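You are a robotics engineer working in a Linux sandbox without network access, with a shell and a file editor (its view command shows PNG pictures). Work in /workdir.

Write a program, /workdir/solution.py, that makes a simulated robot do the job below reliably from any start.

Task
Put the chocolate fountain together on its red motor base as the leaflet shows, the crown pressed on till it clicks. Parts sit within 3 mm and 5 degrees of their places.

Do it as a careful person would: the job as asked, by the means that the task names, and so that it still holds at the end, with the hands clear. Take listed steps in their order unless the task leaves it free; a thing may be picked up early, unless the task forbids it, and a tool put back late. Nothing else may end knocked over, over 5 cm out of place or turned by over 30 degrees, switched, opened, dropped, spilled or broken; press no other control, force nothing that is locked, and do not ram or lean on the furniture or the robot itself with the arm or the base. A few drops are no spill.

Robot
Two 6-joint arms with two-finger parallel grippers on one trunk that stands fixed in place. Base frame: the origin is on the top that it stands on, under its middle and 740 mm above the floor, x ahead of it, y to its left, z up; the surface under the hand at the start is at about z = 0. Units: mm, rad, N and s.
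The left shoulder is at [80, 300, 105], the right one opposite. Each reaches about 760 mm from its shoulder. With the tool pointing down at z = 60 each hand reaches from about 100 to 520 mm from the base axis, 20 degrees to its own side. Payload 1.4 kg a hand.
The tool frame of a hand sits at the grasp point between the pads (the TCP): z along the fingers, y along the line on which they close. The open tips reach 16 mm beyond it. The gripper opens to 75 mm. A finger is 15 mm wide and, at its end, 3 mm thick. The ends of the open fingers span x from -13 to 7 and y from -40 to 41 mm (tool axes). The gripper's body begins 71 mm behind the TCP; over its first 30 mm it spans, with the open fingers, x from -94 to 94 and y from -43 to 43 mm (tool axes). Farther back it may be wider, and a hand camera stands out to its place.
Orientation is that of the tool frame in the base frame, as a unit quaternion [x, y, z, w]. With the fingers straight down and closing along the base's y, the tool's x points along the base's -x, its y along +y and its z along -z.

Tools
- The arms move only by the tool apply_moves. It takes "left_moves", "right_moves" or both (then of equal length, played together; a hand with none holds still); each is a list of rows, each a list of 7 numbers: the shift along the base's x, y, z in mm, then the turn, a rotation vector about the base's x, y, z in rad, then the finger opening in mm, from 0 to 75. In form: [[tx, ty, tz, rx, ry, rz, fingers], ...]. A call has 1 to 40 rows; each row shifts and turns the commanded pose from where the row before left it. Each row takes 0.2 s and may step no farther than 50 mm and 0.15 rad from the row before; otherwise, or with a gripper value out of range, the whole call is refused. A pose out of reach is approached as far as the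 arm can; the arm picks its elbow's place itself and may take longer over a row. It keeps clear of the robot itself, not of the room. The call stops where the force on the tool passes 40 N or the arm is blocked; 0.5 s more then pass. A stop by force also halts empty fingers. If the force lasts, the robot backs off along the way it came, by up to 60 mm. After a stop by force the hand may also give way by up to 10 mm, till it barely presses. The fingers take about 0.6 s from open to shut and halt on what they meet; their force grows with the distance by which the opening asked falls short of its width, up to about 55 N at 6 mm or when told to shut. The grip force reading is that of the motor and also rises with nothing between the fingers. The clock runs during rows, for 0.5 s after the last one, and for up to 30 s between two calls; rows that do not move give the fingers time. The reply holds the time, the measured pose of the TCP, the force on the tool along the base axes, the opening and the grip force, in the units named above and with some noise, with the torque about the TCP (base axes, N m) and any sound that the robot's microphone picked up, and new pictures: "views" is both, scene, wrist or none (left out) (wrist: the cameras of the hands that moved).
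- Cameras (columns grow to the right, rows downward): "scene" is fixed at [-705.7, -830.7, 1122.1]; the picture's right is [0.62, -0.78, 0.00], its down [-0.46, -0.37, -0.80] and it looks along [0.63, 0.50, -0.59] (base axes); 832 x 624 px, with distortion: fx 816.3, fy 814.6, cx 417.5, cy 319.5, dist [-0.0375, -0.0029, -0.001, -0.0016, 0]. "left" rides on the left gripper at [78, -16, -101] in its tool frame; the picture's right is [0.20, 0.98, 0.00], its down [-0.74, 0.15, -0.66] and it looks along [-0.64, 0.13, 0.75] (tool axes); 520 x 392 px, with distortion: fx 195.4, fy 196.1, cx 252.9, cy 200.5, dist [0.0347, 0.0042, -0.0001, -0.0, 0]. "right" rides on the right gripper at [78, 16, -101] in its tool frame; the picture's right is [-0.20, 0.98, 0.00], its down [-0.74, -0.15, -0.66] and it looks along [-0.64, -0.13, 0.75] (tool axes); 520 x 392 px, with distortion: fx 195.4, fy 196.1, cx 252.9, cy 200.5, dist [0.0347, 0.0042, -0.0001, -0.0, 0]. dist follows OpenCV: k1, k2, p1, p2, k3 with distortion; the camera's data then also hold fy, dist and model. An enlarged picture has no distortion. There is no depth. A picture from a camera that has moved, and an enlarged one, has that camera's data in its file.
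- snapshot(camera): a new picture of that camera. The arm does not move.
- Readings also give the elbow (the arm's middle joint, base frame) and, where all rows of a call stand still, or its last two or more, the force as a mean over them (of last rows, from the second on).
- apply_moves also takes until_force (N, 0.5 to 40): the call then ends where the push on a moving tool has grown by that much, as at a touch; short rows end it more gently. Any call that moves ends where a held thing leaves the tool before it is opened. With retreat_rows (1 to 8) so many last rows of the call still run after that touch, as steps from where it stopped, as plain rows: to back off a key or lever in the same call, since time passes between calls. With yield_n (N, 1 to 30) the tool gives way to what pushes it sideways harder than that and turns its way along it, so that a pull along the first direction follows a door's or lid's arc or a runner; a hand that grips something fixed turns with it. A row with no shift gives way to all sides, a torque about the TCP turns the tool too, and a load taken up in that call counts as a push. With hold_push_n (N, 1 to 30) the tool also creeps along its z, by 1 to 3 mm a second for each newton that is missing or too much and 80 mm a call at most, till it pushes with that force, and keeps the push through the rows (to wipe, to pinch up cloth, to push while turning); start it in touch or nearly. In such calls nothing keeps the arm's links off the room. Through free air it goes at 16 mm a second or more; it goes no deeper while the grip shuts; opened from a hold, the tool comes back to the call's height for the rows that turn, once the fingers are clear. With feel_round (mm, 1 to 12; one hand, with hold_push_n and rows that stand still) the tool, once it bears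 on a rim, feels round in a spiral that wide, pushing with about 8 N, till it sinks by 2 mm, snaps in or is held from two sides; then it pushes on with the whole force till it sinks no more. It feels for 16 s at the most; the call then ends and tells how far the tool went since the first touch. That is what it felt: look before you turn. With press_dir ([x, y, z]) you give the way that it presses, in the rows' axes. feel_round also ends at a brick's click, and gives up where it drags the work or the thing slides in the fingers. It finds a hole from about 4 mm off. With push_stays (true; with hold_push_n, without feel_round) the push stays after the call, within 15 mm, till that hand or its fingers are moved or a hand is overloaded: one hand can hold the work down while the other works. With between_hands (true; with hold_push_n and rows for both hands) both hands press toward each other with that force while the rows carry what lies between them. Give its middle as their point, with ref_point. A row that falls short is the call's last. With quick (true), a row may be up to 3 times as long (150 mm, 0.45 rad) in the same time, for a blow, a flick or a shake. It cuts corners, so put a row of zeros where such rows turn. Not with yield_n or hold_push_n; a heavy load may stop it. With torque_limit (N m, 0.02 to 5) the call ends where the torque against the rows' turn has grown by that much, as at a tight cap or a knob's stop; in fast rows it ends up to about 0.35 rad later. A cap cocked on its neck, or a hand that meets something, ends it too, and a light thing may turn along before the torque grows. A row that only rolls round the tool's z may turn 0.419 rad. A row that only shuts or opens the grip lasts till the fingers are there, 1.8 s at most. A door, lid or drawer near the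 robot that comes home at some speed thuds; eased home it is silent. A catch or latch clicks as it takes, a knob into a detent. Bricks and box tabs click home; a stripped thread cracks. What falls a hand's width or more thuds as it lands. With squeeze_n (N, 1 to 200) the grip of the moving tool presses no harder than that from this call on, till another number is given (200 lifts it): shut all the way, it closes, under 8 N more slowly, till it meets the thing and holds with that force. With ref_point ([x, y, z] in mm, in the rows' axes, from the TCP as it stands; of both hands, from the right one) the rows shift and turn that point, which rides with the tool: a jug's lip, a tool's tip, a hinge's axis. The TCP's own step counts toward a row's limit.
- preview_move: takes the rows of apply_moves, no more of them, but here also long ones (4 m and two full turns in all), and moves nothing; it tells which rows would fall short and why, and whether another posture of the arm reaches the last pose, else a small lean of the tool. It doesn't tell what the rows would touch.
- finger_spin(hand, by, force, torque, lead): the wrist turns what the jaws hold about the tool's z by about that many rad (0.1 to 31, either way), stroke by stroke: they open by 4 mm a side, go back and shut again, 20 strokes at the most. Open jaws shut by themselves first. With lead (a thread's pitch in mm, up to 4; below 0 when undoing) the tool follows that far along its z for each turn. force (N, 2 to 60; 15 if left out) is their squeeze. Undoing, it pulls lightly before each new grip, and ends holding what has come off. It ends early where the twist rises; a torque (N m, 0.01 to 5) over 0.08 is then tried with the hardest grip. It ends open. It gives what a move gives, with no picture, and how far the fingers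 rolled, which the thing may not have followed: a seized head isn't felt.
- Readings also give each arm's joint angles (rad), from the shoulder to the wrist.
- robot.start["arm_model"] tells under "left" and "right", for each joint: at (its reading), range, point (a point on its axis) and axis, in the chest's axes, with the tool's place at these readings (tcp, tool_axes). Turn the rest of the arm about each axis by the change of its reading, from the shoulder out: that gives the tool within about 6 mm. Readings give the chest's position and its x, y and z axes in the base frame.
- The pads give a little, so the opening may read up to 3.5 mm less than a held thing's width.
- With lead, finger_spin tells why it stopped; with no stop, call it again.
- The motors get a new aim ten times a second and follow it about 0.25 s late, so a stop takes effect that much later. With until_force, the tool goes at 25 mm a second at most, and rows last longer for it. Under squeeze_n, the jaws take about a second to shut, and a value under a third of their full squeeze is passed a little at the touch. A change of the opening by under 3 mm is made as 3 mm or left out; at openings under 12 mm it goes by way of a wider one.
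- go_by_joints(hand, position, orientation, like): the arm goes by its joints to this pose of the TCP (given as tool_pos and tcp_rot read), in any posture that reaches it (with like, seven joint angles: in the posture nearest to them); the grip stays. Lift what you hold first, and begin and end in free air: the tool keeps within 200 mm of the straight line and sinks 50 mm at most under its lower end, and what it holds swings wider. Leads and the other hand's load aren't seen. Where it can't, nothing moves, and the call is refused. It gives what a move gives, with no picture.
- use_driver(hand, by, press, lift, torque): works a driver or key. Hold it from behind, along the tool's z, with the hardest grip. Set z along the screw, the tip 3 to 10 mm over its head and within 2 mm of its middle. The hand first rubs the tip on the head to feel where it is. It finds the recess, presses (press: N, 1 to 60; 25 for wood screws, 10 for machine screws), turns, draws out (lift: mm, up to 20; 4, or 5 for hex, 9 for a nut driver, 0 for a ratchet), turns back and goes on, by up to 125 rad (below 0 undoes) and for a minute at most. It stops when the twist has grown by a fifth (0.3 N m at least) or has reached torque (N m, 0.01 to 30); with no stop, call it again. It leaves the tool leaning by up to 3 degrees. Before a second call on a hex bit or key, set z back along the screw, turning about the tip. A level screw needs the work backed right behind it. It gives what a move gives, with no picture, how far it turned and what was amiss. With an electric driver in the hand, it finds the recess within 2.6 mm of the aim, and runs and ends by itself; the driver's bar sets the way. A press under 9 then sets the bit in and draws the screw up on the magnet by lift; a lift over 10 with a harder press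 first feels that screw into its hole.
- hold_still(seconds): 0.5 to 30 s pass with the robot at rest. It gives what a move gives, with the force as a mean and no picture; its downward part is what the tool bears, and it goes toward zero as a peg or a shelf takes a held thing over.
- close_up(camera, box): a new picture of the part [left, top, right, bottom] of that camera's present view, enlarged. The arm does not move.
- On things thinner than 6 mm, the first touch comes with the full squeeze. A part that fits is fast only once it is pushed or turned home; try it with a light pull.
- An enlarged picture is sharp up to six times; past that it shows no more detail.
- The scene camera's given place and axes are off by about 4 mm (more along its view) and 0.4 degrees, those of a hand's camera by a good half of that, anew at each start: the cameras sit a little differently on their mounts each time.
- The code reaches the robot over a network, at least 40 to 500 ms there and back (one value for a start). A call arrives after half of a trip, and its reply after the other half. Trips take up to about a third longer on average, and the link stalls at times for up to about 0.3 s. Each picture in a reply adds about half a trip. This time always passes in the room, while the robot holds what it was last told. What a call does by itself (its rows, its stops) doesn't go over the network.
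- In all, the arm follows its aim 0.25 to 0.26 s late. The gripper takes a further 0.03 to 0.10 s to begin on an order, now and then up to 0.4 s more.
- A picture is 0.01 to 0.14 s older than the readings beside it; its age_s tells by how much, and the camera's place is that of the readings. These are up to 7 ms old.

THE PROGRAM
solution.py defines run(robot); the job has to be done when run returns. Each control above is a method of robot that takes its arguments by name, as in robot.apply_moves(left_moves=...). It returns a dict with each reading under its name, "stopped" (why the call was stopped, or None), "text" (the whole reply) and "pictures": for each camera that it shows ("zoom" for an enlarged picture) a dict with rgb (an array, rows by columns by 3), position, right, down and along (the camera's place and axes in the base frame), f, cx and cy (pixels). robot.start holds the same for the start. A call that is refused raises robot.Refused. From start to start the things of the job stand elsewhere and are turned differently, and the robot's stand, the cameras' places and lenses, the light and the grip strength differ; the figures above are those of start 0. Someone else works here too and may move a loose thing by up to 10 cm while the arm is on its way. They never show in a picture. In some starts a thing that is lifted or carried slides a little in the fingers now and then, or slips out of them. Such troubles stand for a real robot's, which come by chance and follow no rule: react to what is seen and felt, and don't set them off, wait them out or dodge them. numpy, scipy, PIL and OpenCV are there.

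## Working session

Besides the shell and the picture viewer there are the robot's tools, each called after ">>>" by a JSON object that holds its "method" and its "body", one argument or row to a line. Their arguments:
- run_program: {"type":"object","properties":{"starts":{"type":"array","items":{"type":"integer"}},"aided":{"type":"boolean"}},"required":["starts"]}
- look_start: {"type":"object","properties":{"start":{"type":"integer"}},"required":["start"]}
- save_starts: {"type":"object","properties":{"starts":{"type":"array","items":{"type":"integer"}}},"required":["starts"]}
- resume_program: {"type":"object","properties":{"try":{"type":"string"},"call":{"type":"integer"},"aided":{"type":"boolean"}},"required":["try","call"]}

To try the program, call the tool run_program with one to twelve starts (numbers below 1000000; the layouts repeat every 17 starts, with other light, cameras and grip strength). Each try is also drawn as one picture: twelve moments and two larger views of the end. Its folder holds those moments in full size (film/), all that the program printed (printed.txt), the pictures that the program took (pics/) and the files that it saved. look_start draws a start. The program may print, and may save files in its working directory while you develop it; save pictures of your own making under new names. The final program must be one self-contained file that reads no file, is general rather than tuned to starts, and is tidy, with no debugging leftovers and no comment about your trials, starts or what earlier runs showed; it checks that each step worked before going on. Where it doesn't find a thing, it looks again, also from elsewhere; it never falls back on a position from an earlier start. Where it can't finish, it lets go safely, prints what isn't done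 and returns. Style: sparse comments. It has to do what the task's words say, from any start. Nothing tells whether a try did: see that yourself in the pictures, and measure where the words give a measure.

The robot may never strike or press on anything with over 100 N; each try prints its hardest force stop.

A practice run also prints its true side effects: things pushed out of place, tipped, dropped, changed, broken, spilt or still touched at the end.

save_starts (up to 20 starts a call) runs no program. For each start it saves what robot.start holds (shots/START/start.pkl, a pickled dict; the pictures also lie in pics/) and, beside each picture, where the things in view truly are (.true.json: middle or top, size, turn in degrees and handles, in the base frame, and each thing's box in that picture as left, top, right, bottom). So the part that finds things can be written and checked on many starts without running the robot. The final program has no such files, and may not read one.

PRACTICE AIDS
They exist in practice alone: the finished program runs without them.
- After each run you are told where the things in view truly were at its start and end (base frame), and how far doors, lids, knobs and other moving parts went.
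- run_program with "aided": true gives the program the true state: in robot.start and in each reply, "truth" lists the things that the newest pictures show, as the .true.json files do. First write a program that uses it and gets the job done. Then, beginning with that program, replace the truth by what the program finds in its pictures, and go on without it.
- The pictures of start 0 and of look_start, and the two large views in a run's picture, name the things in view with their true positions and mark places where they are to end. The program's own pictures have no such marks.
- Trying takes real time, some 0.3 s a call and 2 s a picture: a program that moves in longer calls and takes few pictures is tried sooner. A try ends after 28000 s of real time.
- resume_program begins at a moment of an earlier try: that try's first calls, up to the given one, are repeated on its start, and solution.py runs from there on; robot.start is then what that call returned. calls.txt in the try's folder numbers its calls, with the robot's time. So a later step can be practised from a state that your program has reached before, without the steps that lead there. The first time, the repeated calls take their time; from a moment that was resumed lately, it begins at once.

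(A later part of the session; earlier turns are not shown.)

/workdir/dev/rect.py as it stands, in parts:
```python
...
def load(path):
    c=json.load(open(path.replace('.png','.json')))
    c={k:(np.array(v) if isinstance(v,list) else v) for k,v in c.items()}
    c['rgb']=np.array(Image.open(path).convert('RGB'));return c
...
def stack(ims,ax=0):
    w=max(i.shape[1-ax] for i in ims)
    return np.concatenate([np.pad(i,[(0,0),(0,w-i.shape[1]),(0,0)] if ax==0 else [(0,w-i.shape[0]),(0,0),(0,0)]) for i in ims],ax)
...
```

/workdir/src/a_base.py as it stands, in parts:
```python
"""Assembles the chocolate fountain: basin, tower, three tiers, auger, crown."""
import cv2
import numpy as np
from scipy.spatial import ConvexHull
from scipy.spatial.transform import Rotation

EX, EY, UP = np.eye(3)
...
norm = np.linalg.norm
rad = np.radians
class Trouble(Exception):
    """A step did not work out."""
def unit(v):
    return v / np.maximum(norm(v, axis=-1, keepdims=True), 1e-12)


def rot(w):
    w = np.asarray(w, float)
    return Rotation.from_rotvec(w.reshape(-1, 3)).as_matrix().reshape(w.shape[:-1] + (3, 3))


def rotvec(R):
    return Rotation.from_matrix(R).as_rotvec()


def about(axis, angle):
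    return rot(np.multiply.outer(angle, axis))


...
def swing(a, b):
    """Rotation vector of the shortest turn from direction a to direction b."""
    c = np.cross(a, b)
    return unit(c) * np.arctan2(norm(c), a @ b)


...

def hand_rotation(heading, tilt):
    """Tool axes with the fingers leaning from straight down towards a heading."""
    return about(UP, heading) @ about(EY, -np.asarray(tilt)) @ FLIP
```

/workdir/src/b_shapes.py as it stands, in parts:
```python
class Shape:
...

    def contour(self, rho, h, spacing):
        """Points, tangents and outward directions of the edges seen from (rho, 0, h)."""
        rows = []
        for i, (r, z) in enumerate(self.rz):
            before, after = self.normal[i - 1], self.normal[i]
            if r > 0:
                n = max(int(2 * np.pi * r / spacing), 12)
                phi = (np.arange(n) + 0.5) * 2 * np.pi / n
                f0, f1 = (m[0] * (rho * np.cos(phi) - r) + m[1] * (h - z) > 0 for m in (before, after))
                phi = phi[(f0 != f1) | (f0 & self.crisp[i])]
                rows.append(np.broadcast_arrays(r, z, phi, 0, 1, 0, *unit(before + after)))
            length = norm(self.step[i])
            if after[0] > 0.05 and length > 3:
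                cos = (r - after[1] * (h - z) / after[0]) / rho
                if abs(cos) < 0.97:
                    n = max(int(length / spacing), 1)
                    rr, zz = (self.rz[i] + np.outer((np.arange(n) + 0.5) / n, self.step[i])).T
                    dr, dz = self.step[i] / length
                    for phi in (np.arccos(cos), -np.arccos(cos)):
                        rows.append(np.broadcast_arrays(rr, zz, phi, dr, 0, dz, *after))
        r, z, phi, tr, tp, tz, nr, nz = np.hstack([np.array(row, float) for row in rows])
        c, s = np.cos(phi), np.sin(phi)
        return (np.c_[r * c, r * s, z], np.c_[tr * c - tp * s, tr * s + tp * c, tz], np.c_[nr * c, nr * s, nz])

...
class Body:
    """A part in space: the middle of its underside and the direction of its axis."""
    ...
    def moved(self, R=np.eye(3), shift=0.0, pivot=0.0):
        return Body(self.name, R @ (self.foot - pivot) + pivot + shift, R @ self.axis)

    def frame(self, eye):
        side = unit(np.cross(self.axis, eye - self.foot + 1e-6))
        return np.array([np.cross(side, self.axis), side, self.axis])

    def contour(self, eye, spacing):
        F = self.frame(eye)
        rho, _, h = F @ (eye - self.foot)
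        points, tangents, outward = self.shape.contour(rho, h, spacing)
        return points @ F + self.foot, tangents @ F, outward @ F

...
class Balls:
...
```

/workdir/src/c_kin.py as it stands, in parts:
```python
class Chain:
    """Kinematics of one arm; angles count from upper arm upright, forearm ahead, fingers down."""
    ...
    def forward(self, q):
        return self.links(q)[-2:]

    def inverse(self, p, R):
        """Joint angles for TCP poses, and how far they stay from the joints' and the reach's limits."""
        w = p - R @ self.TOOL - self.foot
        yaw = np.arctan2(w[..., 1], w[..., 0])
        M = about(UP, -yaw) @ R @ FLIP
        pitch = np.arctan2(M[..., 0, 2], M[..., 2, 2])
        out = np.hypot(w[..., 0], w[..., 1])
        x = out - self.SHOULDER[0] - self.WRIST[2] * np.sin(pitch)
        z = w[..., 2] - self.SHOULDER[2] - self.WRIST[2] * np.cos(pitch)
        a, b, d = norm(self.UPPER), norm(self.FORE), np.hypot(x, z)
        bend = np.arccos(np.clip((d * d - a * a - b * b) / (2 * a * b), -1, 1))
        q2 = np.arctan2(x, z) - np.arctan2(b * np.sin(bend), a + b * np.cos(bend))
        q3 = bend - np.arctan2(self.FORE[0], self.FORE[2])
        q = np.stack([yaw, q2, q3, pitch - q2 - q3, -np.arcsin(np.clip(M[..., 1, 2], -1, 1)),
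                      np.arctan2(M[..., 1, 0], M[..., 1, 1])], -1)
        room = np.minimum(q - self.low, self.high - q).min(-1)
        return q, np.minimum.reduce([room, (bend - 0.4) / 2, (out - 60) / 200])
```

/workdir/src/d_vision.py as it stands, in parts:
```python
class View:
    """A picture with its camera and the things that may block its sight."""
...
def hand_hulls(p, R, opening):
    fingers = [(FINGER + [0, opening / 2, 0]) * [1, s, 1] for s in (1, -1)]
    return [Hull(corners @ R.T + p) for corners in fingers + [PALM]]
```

View /workdir/pics/a.png

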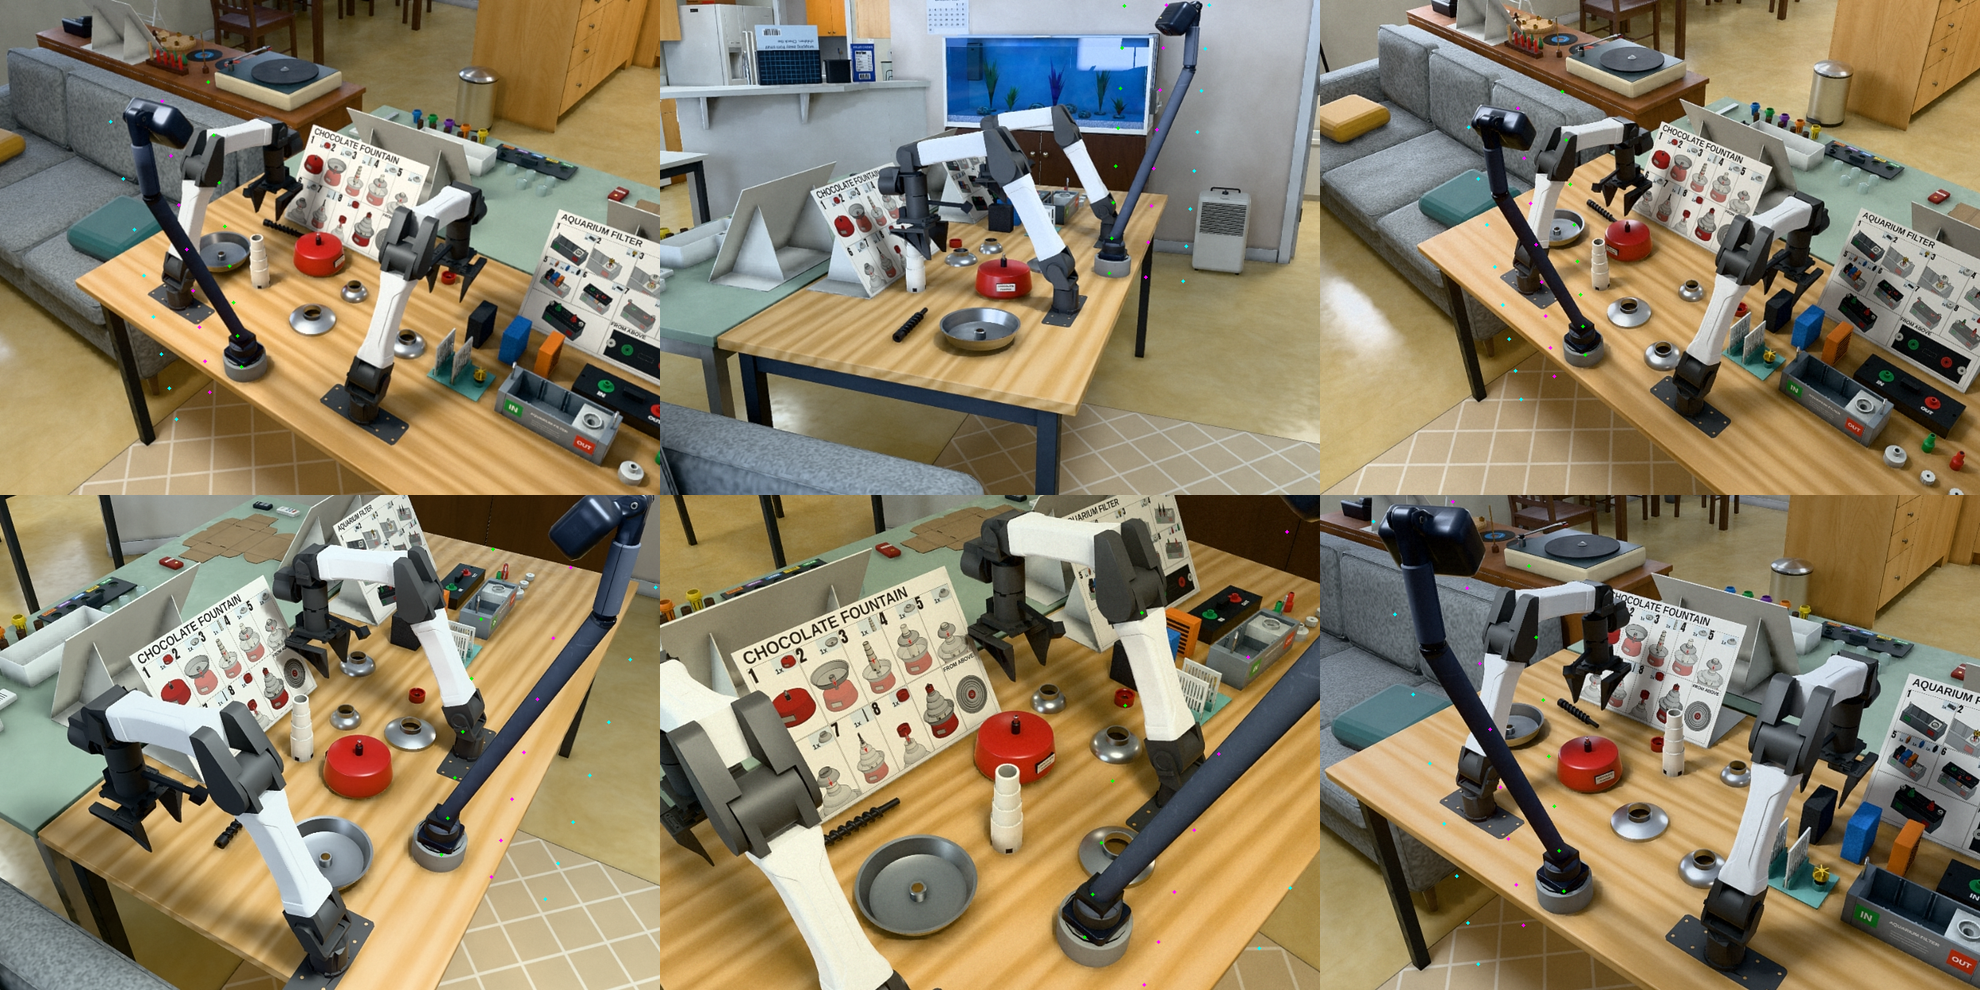

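```bash
cd /workdir; python - <<'E'
s=open('src/a_base.py').read()
s=s.replace('''import cv2
import numpy as np
from scipy.spatial import ConvexHull
''','''import itertools

import cv2
import numpy as np
from scipy.linalg import block_diag
from scipy.spatial import ConvexHull, KDTree
''')
s=s.replace('''    return unit(c) * np.arctan2(norm(c), a @ b)
''','''    return unit(c) * np.arctan2(norm(c, axis=-1), (a * b).sum(-1))[..., None]
''')
s=s.replace('''def hand_rotation''','''def bearing(v):
    return np.arctan2(v[..., 1], v[..., 0])


def polar(angle):
    return np.stack([np.cos(angle), np.sin(angle), np.zeros_like(angle)], -1)


def combinations(*values):
    return [grid.ravel() for grid in np.meshgrid(*values, indexing="ij")]


def shifted(point):
    """Turns a twist (shift, turn) about the origin into the same twist about a point."""
    A = np.eye(6)
    A[:3, 3:] = np.cross(np.eye(3), point).T
    return A


def hand_rotation''')
open('src/a_base.py','w').write(s)
s=open('src/b_shapes.py').read()
s=s.replace('''    def contour(self, rho''','''    def cloud(self, spacing):
        """Points all over the surface."""
        rings = []
        for start, step in zip(self.rz, self.step):
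            for r, z in np.linspace(start, start + step, int(norm(step) / spacing) + 1, endpoint=False):
                if all(np.hypot(r - a, z - b) > spacing / 3 for a, b in rings):
                    rings.append((r, z))
        return np.vstack([r * polar(np.linspace(0, 2 * np.pi, int(7 * r / spacing) + 2)[1:]) + z * UP for r, z in rings])

    def contour(self, rho''')
s=s.replace('''    def contour(self, eye''','''    def cloud(self, spacing):
        return self.shape.cloud(spacing) @ self.frame(self.foot + [1, 2, 3]) + self.foot

    def contour(self, eye''')
open('src/b_shapes.py','w').write(s)
s=open('src/c_kin.py').read()
s=s.replace('''    def inverse(self''','''    def screws(self, q):
        """The twist that each joint gives the hand, and the lever of the hand's weight about it."""
        shoulder, elbow, wrist, centre, _, R = self.links(q)
        plane = about(UP, q[..., 0])
        pitch = plane[..., 1]
        side = (plane @ about(EY, q[..., 1:4].sum(-1)))[..., 0]
        axes = np.stack(np.broadcast_arrays(UP, pitch, pitch, pitch, side, -R[..., 2]), -2)
        points = np.stack(np.broadcast_arrays(self.foot, shoulder, elbow, wrist, centre, centre), -2)
        weight = (centre + 80 * R[..., 2])[..., None, :]
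        lever = (np.cross(weight - points, -UP) * axes).sum(-1) / 1000
        return np.concatenate([np.cross(points, axes), axes], -1), lever

    def inverse(self''')
open('src/c_kin.py','w').write(s)
E
cat > src/e_belief.py <<'E'
class Belief:
    """One Gaussian estimate of the arms' and cameras' errors and of the parts' poses."""

    def __init__(self):
        self.x, self.P, self.slots = np.zeros(0), np.zeros((0, 0)), {}

    def add(self, key, sigmas):
        self.slots[key] = slice(len(self.x), len(self.x) + len(sigmas))
        self.x, self.P = np.r_[self.x, np.zeros(len(sigmas))], block_diag(self.P, np.diag(np.square(sigmas)))

    def __getitem__(self, key):
        return self.x[self.slots[key]]

    def columns(self, key, block):
        J = np.zeros((len(block), len(self.x)))
        J[:, self.slots[key]] = block
        return J

    def loosen(self, key, sigmas):
        self.P[self.slots[key], self.slots[key]] += np.diag(np.square(sigmas))

    def replace(self, key, J, sigmas):
        """Makes an entry a linear function of the others, plus noise."""
        A = np.eye(len(self.x))
        A[self.slots[key]] = J
        self.P = A @ self.P @ A.T
        self.loosen(key, sigmas)

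    def absorb(self, H, S, match):
        """Takes in a fit that was made with the prior S on the twist H x."""
        gain = self.P @ H.T @ np.linalg.inv(S)
        self.x += gain @ match.twist
        self.P -= gain @ (S - np.linalg.inv(match.info + np.linalg.inv(S))) @ gain.T
        self.P = (self.P + self.P.T) / 2


class Rider:
    """Something with an uncertain pose that stands still or rides on a hand."""

    def __init__(self, belief, name, sigmas, pivot, hand=None):
        self.belief, self.name, self.pivot, self.hand = belief, name, pivot, hand
        belief.add(name, sigmas)

    def carrier(self):
        return self.hand.pose() if self.hand else (np.zeros(3), np.eye(3))

    def correction(self):
        error = self.belief[self.name]
        E = rot(error[3:])
        return E, self.pivot + error[:3] - E @ self.pivot

    def jacobian(self):
        p, R = self.carrier()
        pivot = p + R @ (self.pivot + self.belief[self.name][:3])
        J = self.belief.columns(self.name, shifted(-pivot) @ block_diag(R, R))
        return J + self.hand.jacobian() if self.hand else J


class Part(Rider):
    def __init__(self, belief, name):
        super().__init__(belief, name, np.zeros(6), np.zeros(3))
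        self.guess = None

    def put(self, body, sigmas, on=None, hand=None):
        """Starts a new estimate: on the table, tied to another rider, or in a hand (then in tool axes)."""
        pivot = np.zeros(3) if hand else body.foot
        self.belief.replace(self.name, shifted(pivot) @ on.jacobian() if on else 0, sigmas)
        self.belief[self.name][:] = 0
        self.guess, self.pivot, self.hand = body, pivot, hand

    def loosen(self, shift, turn):
        self.belief.loosen(self.name, [shift] * 3 + [turn] * 3)

    @property
    def local(self):
        return self.guess.moved(*self.correction())

    @property
    def body(self):
        p, R = self.carrier()
        return self.local.moved(R, p)


class Camera(Rider):
    def __init__(self, belief, name, picture, hand=None):
        self.lens = View(picture)
        p, R = hand.chain.forward(hand.q) if hand else (np.zeros(3), np.eye(3))
        self.axes = rot(rotvec(self.lens.axes.T)).T @ R
        sigmas = [1.6] * 3 + [0.004] * 3 if hand else [4] * 3 + [0.006] * 3
        super().__init__(belief, name, sigmas, (self.lens.eye - p) @ R, hand)

    def aim(self, view=None):
        """Gives a view the camera's present pose."""
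        view = view or self.lens
        (p, R), (E, t) = self.carrier(), self.correction()
        view.eye, view.axes = R @ (E @ self.pivot + t) + p, self.axes @ (R @ E).T
        return view

    def read(self, picture):
        """The view in a picture; its camera data are also the finest reading of the arm."""
        view = View(picture)
        if self.hand:
            R = rot(rotvec(view.axes.T @ self.axes))
            self.hand.note(view.eye - R @ self.pivot, R)
        return self.aim(view)


E
cat > src/f_arm.py <<'E'
HAND_BALLS = np.array([(x, y, -72, 17) for x in (-80, -44, -8) for y in (-30, 0, 30)]
                      + [(-44, 0, z, 33) for z in (-105, -135, -166)] + [(x, 0, -118, 12) for x in (0, 22, 44)], float)
FINGER_BALLS = np.array([(-2, 2, 10, 6), (-6, 4, -4, 10), (-6, 8, -24, 13), (-28, 7, -20, 11), (-7, 12, -46, 14),
                         (-34, 12, -42, 14), (-60, 12, -45, 14), (-82, 12, -55, 12)], float)
LINK_BALLS = [(0, 0, 48), (0, 0.33, 42), (0, 0.66, 42), (1, 0, 55), (1, 0.25, 48), (1, 0.5, 38), (1, 0.75, 38),
              (2, 0, 42), (2, 0.5, 40), (2, 1, 36)]


class Arm:
    """One arm: what its readings mean in truth, and how to steer its sticky joints."""
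    SLOP = np.array([2.5, 1.5, 1.5, 2, 2, 3]) / 1000
    FRICTION = np.array([6, 10, 11, 11, 8, 7]) / 1000

    def __init__(self, robot, side, belief):
        self.robot, self.side, self.belief = robot, side, belief
        self.chain = Chain(robot.start["arm_model"][side])
        self.lag = np.outer([-1, 1], self.FRICTION)
        self.load, self.camera, self.q = None, None, None
        belief.add((side, "offset"), [0.015, 0.02, 0.025, 0.055, 0.04, 0.06])
        belief.add((side, "sag"), [0, 0.03, 0.04, 0.06, 0.04, 0])
        belief.add((side, "slop"), self.SLOP)
        belief.add((side, "mount"), [11, 5, 5, 0.005, 0.012, 0.001])
        self.read(robot.start)
        self.command, self.width = self.q, self.opening

    def read(self, reply):
        self.note(np.array(reply[self.side + "_tool_pos"]), Rotation.from_quat(reply[self.side + "_tcp_rot"]).as_matrix())
        self.opening, self.force = reply[self.side + "_opening"], np.array(reply[self.side + "_wrist_force"])
        self.reply = reply

    def note(self, p, R):
        q = self.chain.inverse(p, R)[0]
        if self.q is not None:
            self.travelled(np.abs(q - self.q))
        self.q = q

    def travelled(self, way):
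        """The gears' play is new after a move, and the model of the arm is a little less sure."""
        keep, key = np.exp(-np.maximum(way - 0.0015, 0) / 0.01), (self.side, "slop")
        self.belief[key][:] *= keep
        self.belief.replace(key, self.belief.columns(key, np.diag(keep)), self.SLOP * np.sqrt(1 - keep ** 2))
        self.belief.loosen((self.side, "offset"), 0.0012 * np.sqrt(way))

    def error(self, q):
        offset, sag, slop = (self.belief[self.side, key] for key in ("offset", "sag", "slop"))
        return offset + slop + sag * self.chain.screws(q)[1]

    def mount(self):
        error = self.belief[self.side, "mount"]
        E = rot(error[3:])
        return E, self.chain.foot + error[:3] - E @ self.chain.foot

    def links(self, q):
        (E, t), (*points, R) = self.mount(), self.chain.links(q + self.error(q))
        return [p @ E.T + t for p in points] + [E @ R]

    def pose(self, q=None):
        return self.links(self.q if q is None else q)[-2:]

    def jacobian(self):
        screws, lever = self.chain.screws(self.q + self.error(self.q))
        blocks = dict(offset=screws.T, slop=screws.T, sag=screws.T * lever, mount=shifted(-self.chain.foot))
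        return sum(self.belief.columns((self.side, key), block) for key, block in blocks.items())

    def solve(self, p, R):
        """The readings at which the tool truly has a pose, and their room to the limits."""
        E, t = self.mount()
        q, room = self.chain.inverse((p - t) @ E, E.T @ R)
        q = q - self.error(q - self.error(q))
        return q, np.minimum(room + 0.04, np.minimum(q - self.chain.low, self.chain.high - q).min(-1))

    def balls(self, q, opening, load=None):
        """Centres and radii of balls that cover the arm's links, then its hand and the load (in tool axes)."""
        *joints, p, R = self.links(q)
        local = [HAND_BALLS, [(*(self.camera.pivot + [6, 0, -8]), 17)]]
        local += [(FINGER_BALLS + [0, opening / 2, 0, 0]) * [1, s, 1, 1] for s in (1, -1)]
        if load is not None:
            local.append(np.insert(load.cloud(25), 3, 3, axis=1))
        local = np.vstack(local)
        links = np.stack([joints[i] + t * (joints[i + 1] - joints[i]) for i, t, _ in LINK_BALLS], -2)
        hand = p[..., None, :] + local[:, :3] @ np.swapaxes(R, -1, -2)
        return np.concatenate([links, hand], -2), np.r_[[b[2] for b in LINK_BALLS], local[:, 3]]

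    def blockers(self):
        centres, radii = self.balls(self.q, self.opening)
        n = len(LINK_BALLS)
        return hand_hulls(*self.pose(), self.opening) + [Balls(centres[:n], radii[:n])]

    def play(self, commands, **options):
        """Sends joint commands as rows; returns why it was stopped, if so."""
        for i in range(0, len(commands), 40):
            P, R = self.chain.forward(np.vstack([self.command, commands[i:i + 40]]))
            rows = np.c_[np.diff(P, axis=0), rotvec(R[1:] @ R[:-1].transpose(0, 2, 1)), np.full(len(P) - 1, self.width)]
            reply = self.robot.apply_moves(**{self.side + "_moves": rows.tolist()}, **options)
            self.read(reply)
            if reply["stopped"]:
                self.command = self.q
                return reply["stopped"]
            self.command = commands[i:i + 40][-1]
        return None

    def follow(self, path, free=True):
        """Goes along a path of readings, leading each joint by its friction; in free air it learns that lead."""
        steps = np.diff(np.vstack([self.q, path]), axis=0)
        way = np.abs(steps).sum(0)
        up = 0.5 + 0.5 * np.sign(steps) * (way > 0.0012)
        stopped = self.play(path + self.lag[0] * (1 - up) + self.lag[1] * up)
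        if free and not stopped:
            miss = path[-1] - self.q
            gain = np.where(np.abs(miss) > 0.008, 0.6, 0.25)
            self.lag += gain * miss * np.array([1 - 0.3 * up[-1], 0.7 + 0.3 * up[-1]])
        return stopped

    def sweep(self, *postures, pace=1.0):
        """Readings row by row along straight lines in joint space, eased at both ends."""
        path = []
        for a, b in zip((self.q,) + postures, postures):
            line = np.linspace(a, b, 12)
            P, R = self.chain.forward(line)
            turn = norm(rotvec(R[1:] @ R[:-1].transpose(0, 2, 1)), axis=1).max()
            n = int(11 * max(norm(np.diff(P, axis=0), axis=1).max() / 24, turn / 0.07) / pace) + 1
            path.append(a + np.outer(0.5 - 0.5 * np.cos(np.pi * np.arange(1, n + 1) / n), b - a))
        return np.vstack(path)

    def glide(self, p, R, stride=8.0, free=True):
        """Takes the tool along a straight line to a pose."""
        p0, R0 = self.pose()
        turn = rotvec(R @ R0.T)
        t = np.linspace(0, 1, int(max(norm(p - p0) / stride, norm(turn) / 0.04)) + 2)[1:, None]
        path, room = self.solve(p0 + t * (p - p0), rot(t * turn) @ R0)
        if room.min() < -0.02 or np.abs(np.diff(np.vstack([self.q, path]), axis=0)).max() > 0.3:
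            raise Trouble("the hand cannot go that way")
        return self.follow(path, free)

    def fingers(self, width, **options):
        self.width = width
        self.play(np.array([self.command] * 2), **options)


E
cat > src/g_plan.py <<'E'
MAST = Balls(np.r_[[[0, 0, 20], [0, 0, 70]], np.linspace([-5, 0, 115], [-175, 0, 580], 16), [[-165, 0, 640], [-135, 0, 710]]],
             np.r_[52, 45, [26] * 16, 40, 75])
TIP = np.array([7.0, 0, 16])
SHAFT_PAD = np.array([-2.0, 0, 9])


class Step:
    """How a part is held and put on: heights are those of its foot above the support's foot."""

    def __init__(self, support, hover, gates, seat, grip, width, tilts):
        self.support, self.hover, self.gates, self.seat = support, hover, gates, seat
        self.grip, self.width, self.tilts = grip, width, tilts


STEPS = {
    "basin": Step("base", 112, [(101, 2.5), (88, 0.8)], 68, 6, 25.6, (30, 20, 38)),
    "tower": Step("basin", 46, [(33, 3), (19.1, 0.7)], 2.1, 72, 44, (42, 50, 58)),
    "large": Step("tower", 164, [(135.5, 2.5), (105.2, 1.5), (75.2, 0.5)], 43.2, 23, 50, (48, 44, 54)),
    "medium": Step("tower", 164, [(135.5, 1.5), (105.2, 0.5)], 75.2, 23, 45, (42, 48, 35, 54)),
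    "small": Step("tower", 164, [(135.5, 0.5)], 105.2, 23, 40, (42, 48, 35, 54)),
    "auger": Step("tower", 166, [(154, 1.0), (31, 1.0)], 18, 148, 12, (80, 90, 73, 100, 110)),
    "crown": Step("tower", 188, [(168, 0.8), (154, 0.5)], 144.4, 5, 40, (42, 48, 35)),
}


def held(name, tilt):
    """A part in tool axes as it is meant to sit in the fingers."""
    axis = np.array([-np.sin(tilt), 0, -np.cos(tilt)])
    return Body(name, (SHAFT_PAD if name == "auger" else TIP) - STEPS[name].grip * axis, axis)


def pose_for(load, foot, axis, R):
    """The tool pose nearest the axes R that gives a load this foot and axis."""
    R = rot(swing(R @ load.axis, axis)) @ R
    return foot - R @ load.foot, R


def grasps(body, tilt):
    """Tool poses that take a part with this angle between its axis and the fingers."""
    if abs(body.axis[2]) > 0.7:
        R = hand_rotation(np.arange(36) * np.pi / 18, tilt)
    else:
        R = about(body.axis, rad([0, -12, 12])) @ hand_rotation(bearing(body.axis), tilt - np.pi / 2)
    return pose_for(held(body.name, tilt), body.foot, body.axis, R)


class Space:
    """What an arm has to keep clear of."""

    def __init__(self, arm, points, balls):
        self.arm, self.tree = arm, KDTree(np.vstack(points))
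        self.centres, self.radii = np.vstack([c for c, _ in balls]), np.concatenate([r for _, r in balls])

    def gap(self, q, opening, load=None):
        """The least distance from the arm at these readings to anything else, up to 40 mm."""
        C, r = self.arm.balls(q, opening, load)
        gap = np.minimum(self.tree.query(C, distance_upper_bound=95)[0] - r, 40)
        n = len(LINK_BALLS)
        rigid = n + len(HAND_BALLS) + 1
        gap[..., :3] = 40
        gap[..., :rigid] = np.minimum(gap[..., :rigid], C[..., :rigid, 2] - r[:rigid] + 6)
        gap[..., rigid:] = np.minimum(gap[..., rigid:], C[..., rigid:, 2] - r[rigid:] + 18)
        squares = (C * C).sum(-1)[..., None] - 2 * C @ self.centres.T + (self.centres ** 2).sum(1)
        gap = np.minimum(gap, (np.sqrt(np.maximum(squares, 0)) - self.radii).min(-1) - r - 8)
        own = np.concatenate([C[..., :4, :], np.broadcast_to(self.arm.chain.foot + 40 * UP, C[..., :1, :].shape)], -2)
        apart = norm(C[..., n:, None, :] - own[..., None, :, :], axis=-1).min(-1) - r[n:] - 52
        return np.minimum(gap.min(-1), apart.min(-1))

    def merit(self, p, R, opening, load=None):
        """How good each row of poses is to pass through; below zero it won't do."""
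        q, room = self.arm.solve(p, np.broadcast_to(R, p.shape + (3,)))
        room = room.min(-1)
        merit = np.full(len(q), -9.0)
        ok = room > 0.05
        if ok.any():
            gap = self.gap(q[ok], opening, load).min(-1)
            ease = 1 - 0.25 * np.abs(q[ok, :, 4]).max(-1) - 0.06 * np.abs(q[ok, :, 5]).max(-1)
            merit[ok] = np.minimum((gap - 3) / 25, 1) * np.minimum(room[ok] / 0.22, 1) * ease
        return merit

    def route(self, goal, opening, load=None):
        """Postures on a free way to the goal, or None."""
        arm, start = self.arm, self.arm.q
        tilts = [np.arccos(np.clip(-arm.pose(q)[1][2, 2], -1, 1)) for q in (start, goal)]
        yaw, out, z = combinations(np.linspace(start[0], goal[0], 3), [170, 270, 370], [170, 260, 340, 420])
        tilt = np.maximum(np.mean(tilts), (z - 110) / 300)
        vias, room = arm.solve(arm.chain.foot + out[:, None] * polar(yaw) + np.outer(z, UP), hand_rotation(yaw, tilt))
        lifted = [arm.solve(p + np.outer([50, 100, 160], UP), np.array([R] * 3)) for p, R in map(arm.pose, (start, goal))]
        vias, room = (np.concatenate(a) for a in zip((vias, room), *lifted))
        vias = vias[room > 0.05]
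        nodes = np.vstack([start, goal, vias[self.gap(vias, opening, load) > 20]])
        ends = self.gap(nodes, opening, load)
        cost = norm((nodes[:, None] - nodes) * [1.5, 1.5, 1.2, 0.8, 0.6, 0.3], axis=-1) + 0.15
        checked = set()
        for _ in range(150):
            total, previous = dijkstra(cost, indices=0, return_predecessors=True)
            if not np.isfinite(total[1]):
                return None
            way = [1]
            while way[0]:
                way.insert(0, previous[way[0]])
            for i, j in set(zip(way, way[1:])) - checked:
                checked.add((i, j))
                t = np.linspace(0, 1, int(cost[i, j] * 22) + 3)
                need = np.minimum(22, np.minimum(ends[i] + 150 * t * cost[i, j], ends[j] + 150 * (1 - t) * cost[i, j]) - 4)
                if (self.gap(nodes[i] + np.outer(t, nodes[j] - nodes[i]), opening, load) < need).any():
                    cost[i, j] = 0
                    break
            else:
                return nodes[way[1:]]
        return None


E
sed -i 's/^from scipy.spatial import ConvexHull/from scipy.sparse.csgraph import dijkstra\nfrom scipy.spatial import ConvexHull/; /^import itertools/,+1d' src/a_base.py; head -12 src/a_base.py; python - <<'E'
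import pickle
D=pickle.load(open('/workdir/runs/009_start0/log.pkl','rb'));print(D['log'][0]['zoom']['rgb'].shape, D['start'].keys(), D['start']['truth'][-2])
E
```

```text
"""Assembles the chocolate fountain: basin, tower, three tiers, auger, crown."""
import cv2
import numpy as np
from scipy.linalg import block_diag
from scipy.sparse.csgraph import dijkstra
from scipy.spatial import ConvexHull, KDTree
from scipy.spatial.transform import Rotation

EX, EY, UP = np.eye(3)
FLIP = np.diag([-1.0, 1.0, -1.0])
RNG = np.random.default_rng(0)
norm = np.linalg.norm
(392, 520, 3) dict_keys(['stopped', 'text', 'clock', 'left_tool_pos', 'left_tcp_rot', 'left_wrist_force', 'left_ft_torque', 'left_opening', 'left_grip_force', 'left_joint angles', 'left_elbow', 'right_tool_pos', 'right_tcp_rot', 'right_wrist_force', 'right_ft_torque', 'right_opening', 'right_grip_force', 'right_joint angles', 'right_elbow', 'chest position', 'chest axes', 'truth', 'pictures', 'arm_model']) {'name': 'chocolate fountain leaflet', 'centre': [624.0, 145.0, 133.0], 'size': [420.0, 193.0, 265.0], 'yaw': -91.0, 'tilt': 0, 'foot_top_z': [0.0, 265.0]}
```

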